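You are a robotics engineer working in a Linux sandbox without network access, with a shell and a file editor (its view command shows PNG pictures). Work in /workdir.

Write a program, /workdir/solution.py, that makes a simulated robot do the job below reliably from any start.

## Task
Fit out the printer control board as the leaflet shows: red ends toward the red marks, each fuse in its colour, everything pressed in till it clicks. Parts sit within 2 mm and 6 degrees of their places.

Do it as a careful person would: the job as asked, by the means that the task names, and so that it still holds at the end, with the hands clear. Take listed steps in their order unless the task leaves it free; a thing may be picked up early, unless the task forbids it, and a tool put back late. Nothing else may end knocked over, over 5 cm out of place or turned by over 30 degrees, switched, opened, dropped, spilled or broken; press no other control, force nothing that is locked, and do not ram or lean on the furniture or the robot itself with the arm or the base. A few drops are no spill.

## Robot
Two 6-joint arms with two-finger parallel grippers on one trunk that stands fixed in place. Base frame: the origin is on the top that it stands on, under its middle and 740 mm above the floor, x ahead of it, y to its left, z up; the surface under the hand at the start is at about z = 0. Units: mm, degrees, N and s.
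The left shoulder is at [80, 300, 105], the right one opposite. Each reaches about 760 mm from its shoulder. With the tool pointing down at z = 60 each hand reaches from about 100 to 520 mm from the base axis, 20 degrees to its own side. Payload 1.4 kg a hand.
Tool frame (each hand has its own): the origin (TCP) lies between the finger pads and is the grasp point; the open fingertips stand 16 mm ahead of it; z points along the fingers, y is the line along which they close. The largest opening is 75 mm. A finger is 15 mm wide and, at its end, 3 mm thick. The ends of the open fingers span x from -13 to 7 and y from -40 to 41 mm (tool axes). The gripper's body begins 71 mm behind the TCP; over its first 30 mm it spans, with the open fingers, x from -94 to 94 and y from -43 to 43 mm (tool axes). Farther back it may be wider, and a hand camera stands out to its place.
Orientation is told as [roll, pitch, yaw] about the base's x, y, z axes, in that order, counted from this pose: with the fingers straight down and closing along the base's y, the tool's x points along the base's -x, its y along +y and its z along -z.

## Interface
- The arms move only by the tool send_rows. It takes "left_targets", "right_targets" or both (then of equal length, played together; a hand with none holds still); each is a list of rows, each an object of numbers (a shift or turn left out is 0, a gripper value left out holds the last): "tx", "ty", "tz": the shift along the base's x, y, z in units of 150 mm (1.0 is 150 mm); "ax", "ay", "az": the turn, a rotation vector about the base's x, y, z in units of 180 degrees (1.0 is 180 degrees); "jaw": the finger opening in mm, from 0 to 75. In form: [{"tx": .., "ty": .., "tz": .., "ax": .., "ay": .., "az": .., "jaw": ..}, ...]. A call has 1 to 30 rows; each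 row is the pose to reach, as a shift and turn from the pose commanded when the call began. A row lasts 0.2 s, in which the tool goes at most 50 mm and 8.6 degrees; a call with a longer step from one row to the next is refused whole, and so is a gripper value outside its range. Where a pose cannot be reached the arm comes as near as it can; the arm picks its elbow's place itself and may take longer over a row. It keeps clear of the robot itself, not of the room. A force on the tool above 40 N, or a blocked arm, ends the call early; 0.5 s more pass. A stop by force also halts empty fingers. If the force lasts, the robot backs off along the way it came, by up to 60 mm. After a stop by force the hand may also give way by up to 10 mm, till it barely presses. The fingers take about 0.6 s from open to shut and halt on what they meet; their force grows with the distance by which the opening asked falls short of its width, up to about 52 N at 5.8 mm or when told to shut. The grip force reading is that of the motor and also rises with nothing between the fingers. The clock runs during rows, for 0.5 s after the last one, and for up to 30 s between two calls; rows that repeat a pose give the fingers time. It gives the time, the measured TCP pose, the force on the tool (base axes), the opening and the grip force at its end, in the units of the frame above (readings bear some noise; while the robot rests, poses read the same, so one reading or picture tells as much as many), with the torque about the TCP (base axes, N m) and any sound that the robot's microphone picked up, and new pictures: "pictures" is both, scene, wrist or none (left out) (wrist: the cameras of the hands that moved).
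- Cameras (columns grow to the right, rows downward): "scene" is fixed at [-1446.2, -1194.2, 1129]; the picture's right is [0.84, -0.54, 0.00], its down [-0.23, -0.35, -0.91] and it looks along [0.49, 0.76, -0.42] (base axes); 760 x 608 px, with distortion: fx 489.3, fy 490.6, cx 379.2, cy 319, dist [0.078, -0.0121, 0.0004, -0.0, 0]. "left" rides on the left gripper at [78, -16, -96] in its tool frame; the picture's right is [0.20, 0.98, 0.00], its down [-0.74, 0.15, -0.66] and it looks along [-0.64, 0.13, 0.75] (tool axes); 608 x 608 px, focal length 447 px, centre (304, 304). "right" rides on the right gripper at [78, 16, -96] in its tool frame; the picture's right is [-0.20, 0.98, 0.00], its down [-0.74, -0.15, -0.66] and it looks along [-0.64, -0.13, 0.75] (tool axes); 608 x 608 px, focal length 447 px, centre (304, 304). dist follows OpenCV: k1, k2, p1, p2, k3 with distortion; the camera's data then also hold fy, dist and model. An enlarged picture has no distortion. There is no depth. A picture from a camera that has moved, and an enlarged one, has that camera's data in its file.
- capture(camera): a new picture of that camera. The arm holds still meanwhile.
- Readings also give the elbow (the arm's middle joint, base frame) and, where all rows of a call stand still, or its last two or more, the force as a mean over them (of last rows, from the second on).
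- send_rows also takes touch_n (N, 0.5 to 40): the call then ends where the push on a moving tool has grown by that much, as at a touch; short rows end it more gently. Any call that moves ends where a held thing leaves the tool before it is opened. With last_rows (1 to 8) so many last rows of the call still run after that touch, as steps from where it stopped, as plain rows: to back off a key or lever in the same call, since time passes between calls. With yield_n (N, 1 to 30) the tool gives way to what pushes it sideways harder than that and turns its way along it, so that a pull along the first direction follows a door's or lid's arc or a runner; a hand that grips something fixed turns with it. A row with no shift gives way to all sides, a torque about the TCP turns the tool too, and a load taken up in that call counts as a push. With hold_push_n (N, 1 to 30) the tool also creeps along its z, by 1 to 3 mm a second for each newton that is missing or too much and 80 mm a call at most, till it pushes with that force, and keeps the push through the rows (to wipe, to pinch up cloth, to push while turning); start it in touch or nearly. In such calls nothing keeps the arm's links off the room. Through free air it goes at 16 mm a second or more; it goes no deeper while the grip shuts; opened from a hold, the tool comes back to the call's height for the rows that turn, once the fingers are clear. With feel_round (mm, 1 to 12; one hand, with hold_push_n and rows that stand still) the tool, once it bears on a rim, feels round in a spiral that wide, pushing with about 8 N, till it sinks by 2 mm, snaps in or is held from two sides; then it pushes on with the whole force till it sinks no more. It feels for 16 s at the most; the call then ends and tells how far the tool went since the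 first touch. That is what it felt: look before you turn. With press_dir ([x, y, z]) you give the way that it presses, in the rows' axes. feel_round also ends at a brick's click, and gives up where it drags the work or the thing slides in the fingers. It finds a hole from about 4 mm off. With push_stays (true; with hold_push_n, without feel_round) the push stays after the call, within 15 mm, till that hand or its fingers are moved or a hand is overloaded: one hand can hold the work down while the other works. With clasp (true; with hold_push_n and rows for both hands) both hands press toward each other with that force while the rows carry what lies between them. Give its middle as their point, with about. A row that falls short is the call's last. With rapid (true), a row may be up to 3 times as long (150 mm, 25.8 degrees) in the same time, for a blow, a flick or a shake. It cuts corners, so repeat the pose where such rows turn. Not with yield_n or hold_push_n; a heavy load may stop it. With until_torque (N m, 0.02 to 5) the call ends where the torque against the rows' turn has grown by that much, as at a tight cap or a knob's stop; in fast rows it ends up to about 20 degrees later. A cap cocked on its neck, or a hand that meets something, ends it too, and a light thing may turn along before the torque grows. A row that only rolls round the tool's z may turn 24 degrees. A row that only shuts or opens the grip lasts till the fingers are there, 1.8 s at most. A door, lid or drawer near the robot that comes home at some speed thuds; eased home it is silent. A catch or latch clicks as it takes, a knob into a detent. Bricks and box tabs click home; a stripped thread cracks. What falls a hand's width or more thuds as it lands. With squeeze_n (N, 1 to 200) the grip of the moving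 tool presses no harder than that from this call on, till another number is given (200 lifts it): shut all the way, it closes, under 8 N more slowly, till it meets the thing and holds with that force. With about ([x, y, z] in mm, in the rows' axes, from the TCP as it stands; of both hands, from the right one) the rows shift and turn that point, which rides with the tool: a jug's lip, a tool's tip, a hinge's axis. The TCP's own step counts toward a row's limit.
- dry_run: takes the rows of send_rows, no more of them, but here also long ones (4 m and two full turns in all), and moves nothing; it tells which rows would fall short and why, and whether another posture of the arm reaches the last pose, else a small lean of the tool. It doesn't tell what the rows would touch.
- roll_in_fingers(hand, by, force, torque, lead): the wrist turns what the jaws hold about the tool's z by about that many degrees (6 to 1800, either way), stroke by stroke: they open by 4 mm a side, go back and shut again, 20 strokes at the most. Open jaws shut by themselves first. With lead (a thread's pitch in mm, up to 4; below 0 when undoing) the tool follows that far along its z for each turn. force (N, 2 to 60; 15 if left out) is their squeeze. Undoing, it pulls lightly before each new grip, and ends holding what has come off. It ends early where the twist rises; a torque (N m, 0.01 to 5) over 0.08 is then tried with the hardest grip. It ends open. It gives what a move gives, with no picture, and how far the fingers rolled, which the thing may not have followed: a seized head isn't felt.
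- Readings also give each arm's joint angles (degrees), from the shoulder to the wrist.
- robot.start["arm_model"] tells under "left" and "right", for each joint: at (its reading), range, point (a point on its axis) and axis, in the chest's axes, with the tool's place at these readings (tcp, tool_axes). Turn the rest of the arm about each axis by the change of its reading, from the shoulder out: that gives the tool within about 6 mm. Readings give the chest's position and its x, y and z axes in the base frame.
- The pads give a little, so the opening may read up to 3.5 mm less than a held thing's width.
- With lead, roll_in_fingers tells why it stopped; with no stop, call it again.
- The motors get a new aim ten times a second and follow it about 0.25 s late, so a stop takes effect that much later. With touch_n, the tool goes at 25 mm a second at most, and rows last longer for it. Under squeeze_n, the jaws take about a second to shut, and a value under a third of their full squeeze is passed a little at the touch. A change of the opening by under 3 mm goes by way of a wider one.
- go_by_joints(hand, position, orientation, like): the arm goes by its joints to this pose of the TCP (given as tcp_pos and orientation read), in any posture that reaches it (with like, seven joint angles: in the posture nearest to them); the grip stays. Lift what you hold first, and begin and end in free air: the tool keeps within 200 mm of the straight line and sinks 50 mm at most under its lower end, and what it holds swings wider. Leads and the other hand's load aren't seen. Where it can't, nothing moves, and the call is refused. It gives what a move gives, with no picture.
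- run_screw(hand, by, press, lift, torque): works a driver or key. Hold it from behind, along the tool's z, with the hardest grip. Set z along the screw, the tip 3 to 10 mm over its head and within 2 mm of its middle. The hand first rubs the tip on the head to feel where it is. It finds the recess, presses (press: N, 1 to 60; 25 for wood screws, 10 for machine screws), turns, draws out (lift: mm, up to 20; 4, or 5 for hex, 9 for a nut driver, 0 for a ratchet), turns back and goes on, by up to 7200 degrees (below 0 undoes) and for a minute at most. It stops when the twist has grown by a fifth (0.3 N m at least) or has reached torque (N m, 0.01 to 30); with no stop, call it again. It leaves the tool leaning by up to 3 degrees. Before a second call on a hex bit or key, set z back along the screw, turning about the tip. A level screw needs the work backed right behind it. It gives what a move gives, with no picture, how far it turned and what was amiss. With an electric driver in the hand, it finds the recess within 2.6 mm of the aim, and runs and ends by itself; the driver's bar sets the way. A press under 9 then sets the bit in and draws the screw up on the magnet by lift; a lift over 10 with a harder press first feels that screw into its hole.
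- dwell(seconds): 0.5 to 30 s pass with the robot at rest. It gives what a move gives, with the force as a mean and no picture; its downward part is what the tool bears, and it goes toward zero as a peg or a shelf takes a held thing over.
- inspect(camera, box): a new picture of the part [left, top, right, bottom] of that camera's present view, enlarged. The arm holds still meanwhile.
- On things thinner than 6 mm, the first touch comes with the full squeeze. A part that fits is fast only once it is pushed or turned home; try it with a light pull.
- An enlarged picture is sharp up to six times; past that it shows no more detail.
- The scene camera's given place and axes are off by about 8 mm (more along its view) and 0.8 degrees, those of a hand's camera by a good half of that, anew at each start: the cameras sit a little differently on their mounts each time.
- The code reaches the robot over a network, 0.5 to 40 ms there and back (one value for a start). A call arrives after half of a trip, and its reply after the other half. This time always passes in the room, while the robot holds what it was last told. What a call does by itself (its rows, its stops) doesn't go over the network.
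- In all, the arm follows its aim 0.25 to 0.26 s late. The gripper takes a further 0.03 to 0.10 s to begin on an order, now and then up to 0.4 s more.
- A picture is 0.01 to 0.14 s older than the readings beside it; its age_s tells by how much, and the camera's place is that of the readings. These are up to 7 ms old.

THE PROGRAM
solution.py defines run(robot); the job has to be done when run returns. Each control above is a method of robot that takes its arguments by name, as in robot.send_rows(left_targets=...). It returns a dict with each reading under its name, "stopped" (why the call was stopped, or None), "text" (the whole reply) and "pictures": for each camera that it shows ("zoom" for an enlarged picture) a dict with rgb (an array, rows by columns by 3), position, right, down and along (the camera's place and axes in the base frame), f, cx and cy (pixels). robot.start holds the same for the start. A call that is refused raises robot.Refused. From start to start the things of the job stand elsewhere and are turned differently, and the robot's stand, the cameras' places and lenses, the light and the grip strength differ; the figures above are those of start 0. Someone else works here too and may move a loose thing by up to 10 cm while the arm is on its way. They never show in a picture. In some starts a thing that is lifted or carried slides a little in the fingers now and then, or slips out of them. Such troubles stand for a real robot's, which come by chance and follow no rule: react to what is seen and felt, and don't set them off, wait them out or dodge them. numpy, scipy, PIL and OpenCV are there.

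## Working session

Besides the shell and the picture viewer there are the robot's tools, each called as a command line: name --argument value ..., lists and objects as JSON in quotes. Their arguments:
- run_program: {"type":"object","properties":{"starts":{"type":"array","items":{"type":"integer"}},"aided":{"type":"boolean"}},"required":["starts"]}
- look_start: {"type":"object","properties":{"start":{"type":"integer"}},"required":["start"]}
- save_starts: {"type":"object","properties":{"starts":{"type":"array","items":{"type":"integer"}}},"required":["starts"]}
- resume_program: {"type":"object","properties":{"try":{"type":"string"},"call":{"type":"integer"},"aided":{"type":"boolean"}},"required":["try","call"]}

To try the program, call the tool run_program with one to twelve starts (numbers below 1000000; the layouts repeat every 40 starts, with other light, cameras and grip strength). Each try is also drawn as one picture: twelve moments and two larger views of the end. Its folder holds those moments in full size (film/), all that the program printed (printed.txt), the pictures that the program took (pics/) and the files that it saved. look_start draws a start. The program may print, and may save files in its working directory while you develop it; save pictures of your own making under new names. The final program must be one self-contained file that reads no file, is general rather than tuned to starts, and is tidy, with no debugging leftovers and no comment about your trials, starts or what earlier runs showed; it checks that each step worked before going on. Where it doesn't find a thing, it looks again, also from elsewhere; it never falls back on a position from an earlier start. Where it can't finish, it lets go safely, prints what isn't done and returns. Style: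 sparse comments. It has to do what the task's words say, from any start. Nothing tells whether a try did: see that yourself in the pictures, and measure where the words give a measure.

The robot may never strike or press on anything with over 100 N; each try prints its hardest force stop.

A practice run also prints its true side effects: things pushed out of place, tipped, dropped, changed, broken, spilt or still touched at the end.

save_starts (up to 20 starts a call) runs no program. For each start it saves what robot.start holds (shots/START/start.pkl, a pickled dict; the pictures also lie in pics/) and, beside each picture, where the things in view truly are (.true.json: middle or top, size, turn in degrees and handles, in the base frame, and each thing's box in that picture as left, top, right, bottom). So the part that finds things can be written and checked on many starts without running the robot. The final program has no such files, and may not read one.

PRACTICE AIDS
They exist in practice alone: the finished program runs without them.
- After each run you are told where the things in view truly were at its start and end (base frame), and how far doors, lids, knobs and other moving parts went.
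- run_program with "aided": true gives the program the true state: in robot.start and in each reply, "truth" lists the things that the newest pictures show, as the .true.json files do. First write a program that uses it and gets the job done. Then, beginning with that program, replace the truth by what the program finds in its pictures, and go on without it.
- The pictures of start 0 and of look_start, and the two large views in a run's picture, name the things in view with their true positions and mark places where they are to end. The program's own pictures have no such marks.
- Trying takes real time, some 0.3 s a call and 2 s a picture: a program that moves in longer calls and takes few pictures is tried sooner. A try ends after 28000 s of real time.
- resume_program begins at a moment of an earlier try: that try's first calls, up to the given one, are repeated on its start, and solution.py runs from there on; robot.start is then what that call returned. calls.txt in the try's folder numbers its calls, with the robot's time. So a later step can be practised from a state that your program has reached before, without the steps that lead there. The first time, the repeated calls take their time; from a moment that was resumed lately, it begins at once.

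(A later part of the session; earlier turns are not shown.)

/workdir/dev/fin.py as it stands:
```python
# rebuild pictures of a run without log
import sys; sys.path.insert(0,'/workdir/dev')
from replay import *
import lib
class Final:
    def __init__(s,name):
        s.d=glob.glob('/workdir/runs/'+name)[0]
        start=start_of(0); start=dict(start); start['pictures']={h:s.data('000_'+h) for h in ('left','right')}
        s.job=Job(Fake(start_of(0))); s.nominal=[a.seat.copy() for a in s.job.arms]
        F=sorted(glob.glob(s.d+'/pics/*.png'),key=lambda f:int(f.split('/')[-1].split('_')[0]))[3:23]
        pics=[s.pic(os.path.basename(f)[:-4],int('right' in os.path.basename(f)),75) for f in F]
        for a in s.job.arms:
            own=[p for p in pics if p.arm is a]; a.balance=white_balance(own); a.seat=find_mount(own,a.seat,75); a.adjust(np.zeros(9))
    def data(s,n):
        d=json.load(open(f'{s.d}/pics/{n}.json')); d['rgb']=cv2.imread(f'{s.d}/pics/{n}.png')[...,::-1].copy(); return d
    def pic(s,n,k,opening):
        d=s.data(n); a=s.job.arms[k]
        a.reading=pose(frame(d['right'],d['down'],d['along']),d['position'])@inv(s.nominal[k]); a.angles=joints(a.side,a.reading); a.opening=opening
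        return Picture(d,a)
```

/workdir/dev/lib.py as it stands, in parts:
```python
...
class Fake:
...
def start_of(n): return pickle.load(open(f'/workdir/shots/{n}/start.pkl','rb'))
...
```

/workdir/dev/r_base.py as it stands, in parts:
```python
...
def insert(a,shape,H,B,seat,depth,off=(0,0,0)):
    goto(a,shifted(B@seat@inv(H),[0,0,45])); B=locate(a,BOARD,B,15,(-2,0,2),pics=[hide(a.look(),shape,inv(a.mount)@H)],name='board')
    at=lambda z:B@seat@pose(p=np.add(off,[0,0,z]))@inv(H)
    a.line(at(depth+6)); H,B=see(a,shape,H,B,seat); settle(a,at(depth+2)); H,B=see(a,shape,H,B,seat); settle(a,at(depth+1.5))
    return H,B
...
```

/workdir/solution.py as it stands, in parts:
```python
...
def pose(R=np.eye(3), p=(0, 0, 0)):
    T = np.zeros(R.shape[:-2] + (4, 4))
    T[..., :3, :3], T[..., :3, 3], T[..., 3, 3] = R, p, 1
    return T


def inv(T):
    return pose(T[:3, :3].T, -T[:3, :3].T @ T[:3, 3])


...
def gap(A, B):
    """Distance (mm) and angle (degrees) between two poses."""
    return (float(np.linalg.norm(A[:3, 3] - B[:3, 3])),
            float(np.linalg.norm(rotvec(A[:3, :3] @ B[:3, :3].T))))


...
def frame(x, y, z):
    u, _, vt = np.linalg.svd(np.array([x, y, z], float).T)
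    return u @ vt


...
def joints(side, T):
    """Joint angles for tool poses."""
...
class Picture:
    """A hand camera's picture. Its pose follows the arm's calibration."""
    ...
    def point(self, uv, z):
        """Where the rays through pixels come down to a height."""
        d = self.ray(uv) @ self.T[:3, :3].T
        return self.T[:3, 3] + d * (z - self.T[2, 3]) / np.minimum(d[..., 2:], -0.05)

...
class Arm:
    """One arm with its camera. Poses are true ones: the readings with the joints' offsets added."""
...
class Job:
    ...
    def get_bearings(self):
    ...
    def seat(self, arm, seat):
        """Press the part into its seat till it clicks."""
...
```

run_program --starts '[450]'

```text
start 450: the program ran to its end; ended at 714 s after 520 calls; force stops 0; side effects: none; picture: runs/053_start450/film.png
truly, at the start (base frame, mm): control board middle [332.0, 147.0, 25.0], turned -100.0 degrees; red fuse middle [441.0, 231.0, 2.0], turned 35.0 degrees; terminal block middle [330.0, -83.0, 18.0], turned 72.0 degrees; fan bridge middle [432.0, -165.0, 28.0], turned -98.0 degrees; driver tray middle [338.0, 439.0, 7.0], turned -83.0 degrees; fuse tray middle [358.0, -138.0, 7.0], turned -93.0 degrees; control board leaflet middle [620.0, 161.0, 133.0], turned -90.0 degrees; label feeder middle [319.0, -560.0, 38.0], turned -90.0 degrees; shipping label middle [286.0, -560.0, 75.0], turned -90.0 degrees; cable clip packet middle [148.0, -525.0, 13.0], turned -86.0 degrees; printed house middle [148.0, -620.0, 20.0], turned -96.0 degrees; printed pulley middle [48.0, -530.0, 13.0], turned -90.0 degrees
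truly, at the end (base frame, mm): control board middle [331.0, 147.0, 25.0], turned -100.0 degrees; stepper driver middle [347.0, 111.0, 53.0], turned -100.0 degrees; stepper driver middle [342.0, 78.0, 53.0], turned -101.0 degrees; stepper driver middle [353.0, 143.0, 53.0], turned -100.0 degrees; terminal block middle [296.0, 122.0, 52.0], turned 80.0 degrees; terminal block middle [303.0, 160.0, 52.0], turned 81.0 degrees; wireless module middle [293.0, 79.0, 48.0], turned -100.0 degrees; fan bridge middle [353.0, 143.0, 62.0], turned -100.0 degrees; shipping label middle [286.0, -560.0, 75.0], turned -90.0 degrees; driver tray middle [338.0, 439.0, 7.0], turned -83.0 degrees; cable clip packet middle [148.0, -525.0, 13.0], turned -86.0 degrees; label feeder middle [319.0, -560.0, 38.0], turned -90.0 degrees; printed pulley middle [48.0, -530.0, 13.0], turned -90.0 degrees; printed house middle [148.0, -620.0, 20.0], turned -96.0 degrees; printed cube middle [48.0, -620.0, 18.0], turned -82.0 degrees; fuse tray middle [358.0, -138.0, 7.0], turned -93.0 degrees
truly, parts that move: white carton left top flap turns from 90 (shut) to 0 (open) degrees: 0 at the start, 0 to 0 on the way, 0 at the end; white carton left wall turns from 90 (shut) to 0 (open) degrees: 2 at the start, 2 to 2 on the way, 2 at the end; white carton left bottom flap turns from 90 (shut) to 0 (open) degrees: 0 at the start, 0 to 0 on the way, 0 at the end; white carton front top flap turns from 90 (shut) to 0 (open) degrees: 0 at the start, 0 to 0 on the way, 0 at the end; white carton front bottom flap turns from 90 (shut) to 0 (open) degrees: 0 at the start, 0 to 0 on the way, 0 at the end
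Setback: the stepper driver is no longer as it was
Setback: the red fuse is no longer as it was
All parts are fitted.
```

```bash
cd /workdir; cp dev/bak/final052.py solution.py; grep -v " tray \| follow \| hold \| aim \| home \| let go" runs/053_start450/log.txt | cut -c1-330 | head -120
```

```text
46 t63 c11 rough board [341. 150.] -101.47 leaflet [517. 159.]
48 t78 c13 view left [ 70.9 -32. 129.2 66.4 129.2 -100. ] [326.4 134.6 2. ] -101.54 0.80
51 t89 c14 view left [-12.1 5.1 115.1 70.4 49.1 104. ] [332.1 147.9 -0.7] -101.31 0.90
54 t98 c16 view left [ 13.4 -29.3 117.6 67.4 75.8 -103.5] [336.8 138.8 4.8] -102.23 0.89
56 t105 c17 view left [ 36.1 -22.6 124.8 54.6 106.1 107.8] [333.6 140.1 4.8] -101.67 0.87
58 t111 c19 view left [ 43.7 13.3 87.2 79.1 104. -31.4] [331.5 136.8 -0.4] -102.14 0.85
60 t116 c20 view left [13.8 10.3 90.2 76.1 76.4 29.2] [336.4 142.7 0.4] -101.80 0.88
63 t126 c21 view right [ 73.9 46.7 43.1 81.8 116.8 -108.1] [340.1 130. -0.6] -102.75 0.93
66 t135 c22 view right [ 40.4 18.2 99.2 32.4 59.3 108.8] [333.8 139.9 -6.9] -102.29 0.96
69 t144 c24 view right [ 68.4 9. 111.1 20.3 105.4 -102.2] [336.9 136.4 -9.4] -102.42 0.91
71 t152 c26 view right [64.6 18. 73.9 61.5 99.1 77.5] [336.5 130.5 -7.5] -102.82 0.81
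75 t165 c30 calibrated [331.7 156.9] -97.95 [0.6 2.7 2.5 1.2 1.2 0.5 2.2 1.2 2.4 1.6] [-2.4 -0.1 0.2 1.6 0.3 1.6 0.2 0. 0.2] [ 1.8 0.2 -0. -2.8 -0.1 -3.3 0. 0.2 -0.2]
75 t165 c33 leaflet [513. 180.] 2.00 trays ([324.5 450.5] [ 364. -126.5])
75 t165 c33 candidates (([449. 59.] {2}) ([229. 159.] {3}) ([292. 325.] {1, 2}) ([336. -72.] {3}) ([438. 253.] {1}) ([ 439. -159.] {4}) ([267. 395.] {1, 2}) ([283. 527.] {1, 2}) ([261. 442.] {1, 2}) ([268. 623.] {1, 2}) ([ 201. -149.] {1}) ([358. 94.] {1}) ([425. 55.] {2}) ([ 67. -514.] {3}) ([ 181. -511.] {2}))
77 t172 c34 recognise [ 437.6 -153.6 30. ] (fan bridge 0.98)
77 t172 c34 identified [ 437.5 -153.8 28.3] (fan bridge [-0. 0. 1.] 84.52 0.98)
80 t178 c35 recognise [222.8 635. 12. ] (stepper driver 0.89)
80 t178 c35 identified [220.8 636.2 11.2] (stepper driver [0. 0. 1.] 91.03 0.89)
82 t181 c42 recognise [280.3 530.5 12. ] (stepper driver 0.97)
82 t181 c42 identified [282. 525.3 17.3] (stepper driver [-0. 0. 1.] 15.51 0.97)
85 t188 c45 recognise [259.8 446. 12. ] (stepper driver 0.94)
85 t188 c45 identified [261.6 442.4 17.2] (stepper driver [ 0. -0. 1.] 132.12 0.94)
88 t192 c47 recognise [264.4 400.2 12. ] (stepper driver 0.92)
88 t192 c47 identified [264.4 396.5 17.2] (stepper driver [-0. -0. 1.] -131.05 0.92)
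91 t195 c54 recognise [289.7 332.6 12. ] (stepper driver 0.93)
91 t195 c54 identified [291.2 329.4 17.2] (stepper driver [ 0. -0. 1.] 152.91 0.93)
93 t204 c55 recognise [436.7 243.5 12. ] (red fuse 0.83)
93 t204 c55 identified [437.8 245.6 2.4] (red fuse [-1. -0. 0.] 15.80 0.83)
95 t207 c56 recognise [229.2 160.1 12. ] (terminal block 0.97)
95 t207 c56 identified [228. 160.5 11.6] (terminal block [-0. 0. 1.] -145.45 0.97)
95 t207 c56 identified [357.7 94.5 12. ] None
98 t210 c57 recognise [450.6 58.4 12. ] (blue fuse 0.80)
98 t210 c57 identified [458.3 57.4 2.3] (blue fuse [-1. -0. 0.1] 114.04 0.80)
101 t212 c58 recognise [449.8 59.9 12. ] (blue fuse 0.85)
101 t212 c58 identified [459.5 58.3 2.4] (blue fuse [-1. -0. 0.] 97.46 0.85)
103 t215 c59 recognise [345.2 -78.5 12. ] (terminal block 0.90)
103 t215 c59 identified [340.8 -74.7 17.7] (terminal block [-0. -0. 1.] 75.04 0.90)
105 t217 c60 recognise [ 205.6 -151.1 12. ] (wireless module 0.86)
105 t217 c60 identified [ 216.2 -159. 7.5] (wireless module [-0. 0. 1.] 52.20 0.86)
108 t224 c60 identified [ 180.5 -510.8 12. ] None
110 t225 c60 identified [ 66.8 -514.1 12. ] None
110 t225 c60 PICK stepper driver [282. 525.3 17.3] left 0 10.30 0.00 [-0. 0. -1.]
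118 t234 c61 down [-0.5 0.2 0.1] None
119 t236 c61 grasp stepper driver 9.20 10.30 [-0.3 0.2 0.3 0.3 0.1 0.1]
122 t237 c61 STEP seat left 0.00 [-66. 22. 42.1]
125 t241 c61 board [-1.1 -1.2 0. -0.3 -0.2 -0.1] 0.91
128 t243 c62 board [-0.2 0.1 -0.2 0.3 0. 0. ] 0.90
133 t248 c62 ! (heard: snap) stopped in row 4 (left hand): the force on the tool changed by as much as was asked; the commanded pose now lies on the row's line, as far along as the tool got
133 t248 c62 pushed click [-0.5 -0.6 0.6] [-2.7 -0.1 -0.2]
139 t254 c62 board [ 0.3 0. 0.5 -0.1 0.1 0.1] 0.94
139 t254 c62 confirm [ 0.1 -0.4 0.7 0.3 0.2 0.2] 0.79
139 t254 c62 PICK stepper driver [264.4 396.5 17.2] left 0 10.30 0.00 [-0. 0. -1.]
146 t260 c62 down [ 0.9 -0.5 0.4] None
147 t262 c62 grasp stepper driver 9.40 10.30 [ 1.1 -0. 0.9 0.1 -0.3 0.3]
150 t263 c62 STEP seat left 0.00 [-33. 22. 42.1]
153 t265 c63 board [-0.5 0.7 0.1 -0.3 -0.3 0.1] 0.91
156 t267 c63 board [ 0.3 -0.5 0.1 0.1 -0. -0.1] 0.89
161 t272 c63 ! (heard: snap) stopped in row 5 (left hand): the force on the tool changed by as much as was asked; the commanded pose now lies on the row's line, as far along as the tool got
161 t272 c63 pushed click [0.2 0.1 0.4] [-5.8 1.1 -1.4]
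167 t278 c63 board [-0.5 0.1 0.8 -0.2 0.2 0.2] 0.96
167 t278 c63 confirm [ 0. -0.3 0.5 0.5 0.1 0.3] 0.80
167 t278 c63 PICK stepper driver [291.2 329.4 17.2] left 4 10.30 0.26 [ 0.1 0.2 -1. ]
174 t287 c64 down [ 1.1 -1.1 1.5] None
176 t288 c64 grasp stepper driver 9.40 10.30 [ 0.6 0.9 0.7 -0.1 0. -0.1]
179 t290 c64 STEP seat left 0.50 [ 0. 22. 42.1]
182 t294 c64 board [ 0.9 -1.7 0.3 -0.4 -0.3 -0.3] 0.93
185 t296 c65 board [ 0.6 -0.3 0.5 -0.1 -0.1 0.1] 0.93
188 t299 c65 ! (heard: snap) stopped in row 4 (left hand): the force on the tool changed by as much as was asked; the commanded pose now lies on the row's line, as far along as the tool got
188 t299 c65 pushed click [-0.3 0.2 0.8] [-3.4 1.9 -0.7]
194 t305 c65 board [-1.6 0.9 0.6 0.1 0. 0.4] 0.97
194 t305 c65 confirm [ 0.1 -0.3 0.6 0.1 0.1 -0.4] 0.84
194 t305 c65 PICK stepper driver [220.8 636.2 11.2] left 0 10.30 0.14 [-0. 0. -1.]
197 t312 c66 SETBACK the stepper driver is no longer as it was (None None)
199 t316 c66 board [-0.7 4. 0.8 -0.3 0.1 0.2] 0.78
203 t324 c66 candidates (([188. 644.] {2}))
205 t325 c68 recognise [189.4 648. 10. ] (stepper driver 0.90)
205 t325 c68 identified [188.3 646.1 11.2] (stepper driver [0. 0. 1.] 91.51 0.90)
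205 t325 c68 PICK stepper driver [188.3 646.1 11.2] left 0 10.30 0.00 [-0. 0. -1.]
212 t337 c69 down [ 1.4 -1.3 -2. ] None
214 t339 c69 grasp stepper driver 9.20 10.30 [-1.2 0.4 1.4 -0.4 -0.2 -0.3]
217 t341 c69 STEP seat left 0.00 [33. 22. 42.1]
220 t347 c69 board [-0.3 -1.4 0.5 -0.5 -0.3 0.1] 0.88
223 t349 c70 board [ 0.2 0.2 -0.1 0.2 -0. 0.2] 0.89
225 t352 c70 ! (heard: snap) stopped in row 5 (left hand): the force on the tool changed by as much as was asked; the commanded pose now lies on the row's line, as far along as the tool got
225 t352 c70 pushed click [-0.3 -0.3 0.1] [-5.8 2.9 -1.7]
231 t358 c70 board [ 0.2 -0.1 0.5 -0.1 -0. -0.1] 0.97
231 t358 c70 confirm [ 0.1 -0.4 0.6 0.4 0.1 0. ] 0.79
231 t358 c70 PICK stepper driver [261.6 442.4 17.2] left 37 18.40 0.70 [-0. 0. -1.]
238 t368 c71 down [-0. 1. 0.7] None
239 t369 c71 grasp stepper driver 17.30 18.40 [-0.2 2.2 -0.2 -0. 0. 0. ]
242 t371 c71 STEP seat left 0.70 [66. 22. 42.1]
246 t378 c71 board [ 1.2 1.4 -0.1 -0. -0.6 -0.1] 0.94
249 t380 c72 board [-1.1 -0.1 0. 0.1 0. 0.2] 0.92
254 t385 c72 pushed  [-0.1 -0.4 7.1] [-5.2 3.8 -1.7]
257 t385 c72 board [ 1. -0.9 0.5 0. -0.1 -0.1] 0.93
260 t389 c73 ! (heard: snap) stopped in row 4 (left hand): the force on the tool changed by as much as was asked; the commanded pose now lies on the row's line, as far along as the tool got
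260 t389 c73 pushed click [ 0.4 -0.3 -0.4] [ 0.8 -0.5 -0.5]
266 t395 c73 board [ 0.5 -0.1 0.3 -0.4 0.3 -0.2] 0.95
266 t395 c73 confirm [ 0.2 0.1 -0. -0.1 -0.7 -1. ] 0.54
266 t395 c77 PICK blue fuse [458.3 57.4 2.3] left 164 19.10 0.19 [ 0.1 -0.1 -1. ]
274 t408 c77 down [-1.1 -0.4 -1.7] stopped in row 2 (left hand): the force on the tool changed by as much as was asked; the commanded pose now lies on the row's line, as far along as the tool got
275 t409 c77 grasp blue fuse 17.80 19.10 [-1.1 -0.4 -1.2 -0.1 -0. -0.1]
278 t411 c78 STEP put left 13.40 [208.2 -4.7 2.5]
282 t419 c78 put 2.47 stopped in row 4 (left hand): the force on the tool changed by as much as was asked; the commanded pose now lies on the row's line, as far along as the tool got
285 t422 c79 PICK blue fuse [199.4 1.5 5. ] right 164 19.10 0.19 [ 0.2 -0.1 -1. ]
288 t429 c80 PICK blue fuse [196.9 1.4 1.8] right 164 19.10 0.20 [ 0.1 -0.1 -1. ]
294 t436 c81 down [ 0.2 0.1 -0.9] stopped in row 5 (right hand): the force on the tool changed by as much as was asked; the commanded pose now lies on the row's line, as far along as the tool got
295 t437 c81 grasp blue fuse 17.50 19.10 [-0.3 1.1 -0.9 0.8 0.7 0.2]
298 t439 c81 STEP pass right 7.15 0
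298 t439 c82 meeting 1 0 [364.6 -22.6 123.3]
310 t456 c82 grasp blue fuse 4.30 5.00 [-0.2 -0.5 1.2 -0.1 0.3 0.1]
314 t461 c82 STEP seat left 0.00 [-46. -27. 41.6]
317 t466 c83 board [-0.5 -1.2 0.5 -0.1 -0.4 -0.2] 0.84
320 t469 c83 board [-1.2 0.5 -0.6 0. 0. 0.4] 0.81
322 t471 c83 pushed  [-0.6 0.1 3.9] [-3.5 0.8 -3.1]
323 t474 c83 ! (heard: snap) stopped in row 5 (left hand): it sank and bears again, or is held from two sides; the commanded pose is now the measured one
323 t474 c83 felt click [-1.3 0. 0.7] [-1.4 -0.7 1.7]
329 t479 c84 board [0.1 0. 0.6 0.1 0.2 0. ] 0.90
329 t479 c84 confirm [-0.1 0. 0.1 0.2 0.2 0.3] 0.52
329 t479 c88 PICK red fuse [437.8 245.6 2.4] left 163 19.10 0.00 [ 0. 0. -1.]
```

```bash
cd /workdir; cmp solution.py dev/bak/final052.py && echo "final file in place"; cat > dev/pseudo.py <<'E'
# pseudo-replay of a run without log: its pictures are fed in order
import sys; sys.path.insert(0,'/workdir/dev')
from fin import *
import traceback
class Done(BaseException): pass
def pseudo(name,last):
    d=glob.glob('/workdir/runs/'+name)[0]
    N=[os.path.basename(f)[:-4] for f in sorted(glob.glob(d+'/pics/*.png'),key=lambda f:int(f.split('/')[-1].split('_')[0]))[3:]]
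    job=Job(Fake(start_of(0))); nominal=[a.seat.copy() for a in job.arms]
    def play(self,path,jaw=None,**k):
        self.reading=path[-1]; self.angles=joints(self.side,self.reading)
        if jaw is not None: self.opening=float(jaw)
        return True
    def take(self,*a):
        n=N.pop(0)
        if int(n.split('_')[0])>last: raise Done
        D=json.load(open(f'{d}/pics/{n}.json')); D['rgb']=cv2.imread(f'{d}/pics/{n}.png')[...,::-1].copy()
        R=pose(frame(D['right'],D['down'],D['along']),D['position'])@inv(nominal[job.arms.index(self)])
        print('  pic',n,self.name,traceback.extract_stack()[-2].name,traceback.extract_stack()[-3].name,'off %.0f %.0f'%gap(R,self.reading))
        self.reading=R; self.angles=joints(self.side,R); return Picture(D,self)
    Arm.play,Arm.look,Arm.zoom=play,take,take
    lib.log=lambda *a,**k: print(*map(fmt,a))
    return job
E
cat > /tmp/t7.py <<'E'
import sys; sys.path.insert(0,'/workdir/dev')
from pseudo import *
os.chdir('/tmp'); job=pseudo('052_start450',157)
try: job.get_bearings()
except Done: print('out of pictures')
print([(t.kind and t.kind.name,t.point.round()) for t in job.world.things])
E
OMP_NUM_THREADS=1 timeout 500 python /tmp/t7.py | grep -v "survey" | cut -c1-330
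```

```text
final file in place
rough board [338.94 150.34] -101.47 leaflet [523. 159.]
  pic 057_left left board_views get_bearings off 1 1
  pic 061_left left board_views get_bearings off 2 1
view left [-12.24 4.79 115.4 70.61 49.16 103.73] [331.26 147.74 -0.26] -101.28 0.87
  pic 065_left left board_views get_bearings off 1 1
view left [ 13.32 -29.8 117.74 67.72 75.73 -103.58] [336.3 138.7 5.15] -102.35 0.87
  pic 068_left left board_views get_bearings off 1 1
view left [ 36.49 -23.03 124.97 54.92 106.21 108.15] [331.87 140.15 4.25] -101.56 0.85
  pic 071_left left board_views get_bearings off 3 1
view left [ 43.87 12.89 87.69 79.14 104. -31.16] [331.14 137.9 -0.46] -102.04 0.85
  pic 073_left left board_views get_bearings off 1 1
view left [13.8 9.82 90.75 76.03 76.41 29.2 ] [334.62 143.18 0.13] -101.73 0.88
  pic 078_right right board_views get_bearings off 4 1
view right [ 74.14 46.63 43.33 81.77 116.85 -107.84] [339.8 129.55 -0.06] -102.73 0.94
  pic 082_right right board_views get_bearings off 5 1
view right [ 40.6 17.93 99.65 32.05 59.47 109.08] [334.65 139.35 -6.41] -102.38 0.96
  pic 086_right right board_views get_bearings off 3 1
  pic 089_right right board_views get_bearings off 106 154
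view right [ 57.25 44.68 38.68 82.95 92.94 101.89] [336.55 129.48 -8.02] -102.97 0.90
  pic 091_right right board_views get_bearings off 98 140
  pic 095_right right board_views get_bearings off 88 145
view right [ 51.79 25.37 75.72 56.23 73.12 -109.81] [329.48 132.07 -6.3 ] -102.84 0.93
calibrated [330.57 156.86] -97.81 [1.91 3. 1.5 0.76 0.29 0.86 0.68 0.32 1.58] [-2.24 -0.17 0.22 1.47 0.39 1.9 0.18 -0.03 0.17] [ 1.94 0.14 0.07 -3.05 -0.14 -3.52 -0. -0.04 -0.02]
leaflet [510. 183.] 2.00 trays ([324.3 450.4] [ 363.43 -129.92])
candidates (([449. 59.] {2}) ([228. 159.] {3}) ([291. 325.] {1, 2}) ([336. -72.] {3}) ([437. 252.] {1}) ([ 440. -160.] {4}) ([267. 394.] {1, 2}) ([284. 527.] {1, 2}) ([261. 442.] {1, 2}) ([268. 623.] {1, 2}) ([ 201. -150.] {1}) ([357. 95.] {1}) ([425. 58.] {2}) ([ 174. -1179.] {1}) ([ 67. -515.] {3}))
  pic 097_right right identify identify_all off 222 140
identified [ 439.83 -159.73 30. ] None
  pic 100_right left identify identify_all off 521 172
recognise [429.88 242.16 12. ] (red fuse 0.84)
identified [432.91 246.83 8.47] (red fuse [-0.68 -0.72 0.11] -173.95 0.84)
  pic 102_right left identify identify_all off 420 92
recognise [307.16 500.16 12. ] None
  pic 105_right left identify identify_all off 457 133
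  pic 107_right left identify identify_all off 277 27
tray [-0.43 -0. -0. -0. 0. 0.02] 0.01
recognise [329.02 277.24 12. ] (red fuse 0.80)
identified [328.55 279.5 8.54] (red fuse [-0.7 -0. -0.71] 78.06 0.80)
  pic 110_zoom left identify identify_all off 162 69
  pic 111_zoom left identify identify_all off 0 0
tray [ 0.05 3.67 0. 0. -0. 0.15] 0.90
recognise [266.75 623.56 12. ] (stepper driver 0.89)
identified [266.69 622.49 11.17] (stepper driver [0.02 0. 1. ] 94.80 0.89)
  pic 114_zoom left identify identify_all off 106 33
recognise [284.68 528.94 12. ] (stepper driver 0.95)
identified [282.18 525.54 17.27] (stepper driver [0.01 0.02 1. ] 15.67 0.95)
  pic 116_zoom left identify identify_all off 93 34
  pic 118_zoom left identify identify_all off 47 0
recognise [263.95 444.65 12. ] (stepper driver 0.93)
identified [261.45 443.04 17.11] (stepper driver [ 0.01 -0.01 1. ] 132.36 0.93)
  pic 119_zoom left identify identify_all off 194 38
  pic 121_zoom left identify identify_all off 34 40
tray [ 0.01 -2.45 0. -0. 0. 0.11] 0.67
recognise [293.22 328.05 12. ] (red fuse 0.59)
  pic 122_zoom left identify identify_all off 14 89
  pic 125_zoom left identify identify_all off 155 2
recognise [291.73 327.89 15.99] (red fuse 0.47)
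  pic 127_zoom left identify identify_all off 76 94
identified [284.22 321.3 15.99] (red fuse [-0.11 -0.07 0.99] -117.58 0.59)
  pic 129_zoom left identify identify_all off 227 34
identified [228.16 158.52 12. ] None
identified [356.91 95.24 12. ] None
  pic 131_zoom left identify identify_all off 194 83
identified [448.59 58.6 12. ] None
  pic 134_zoom left identify identify_all off 224 71
identified [424.9 57.7 12. ] None
  pic 136_zoom left identify identify_all off 297 94
identified [335.97 -72.42 12. ] None
  pic 139_zoom left identify identify_all off 312 70
identified [ 201.16 -149.63 12. ] None
  pic 141_zoom right identify identify_all off 653 134
recognise [207.7 158.8 12. ] (terminal block 0.93)
identified [208.4 157.45 12. ] (terminal block [0.05 0. 1. ] 35.95 0.93)
identified [ 173.97 -1178.52 12. ] None
[('stepper driver', array([261., 443.,  17.])), ('red fuse', array([284., 321.,  16.])), ('stepper driver', array([282., 526.,  17.])), ('red fuse', array([329., 279.,   9.])), ('stepper driver', array([267., 622.,  11.])), ('red fuse', array([433., 247.,   8.])), ('terminal block', array([208., 157.,  12.]))]
```

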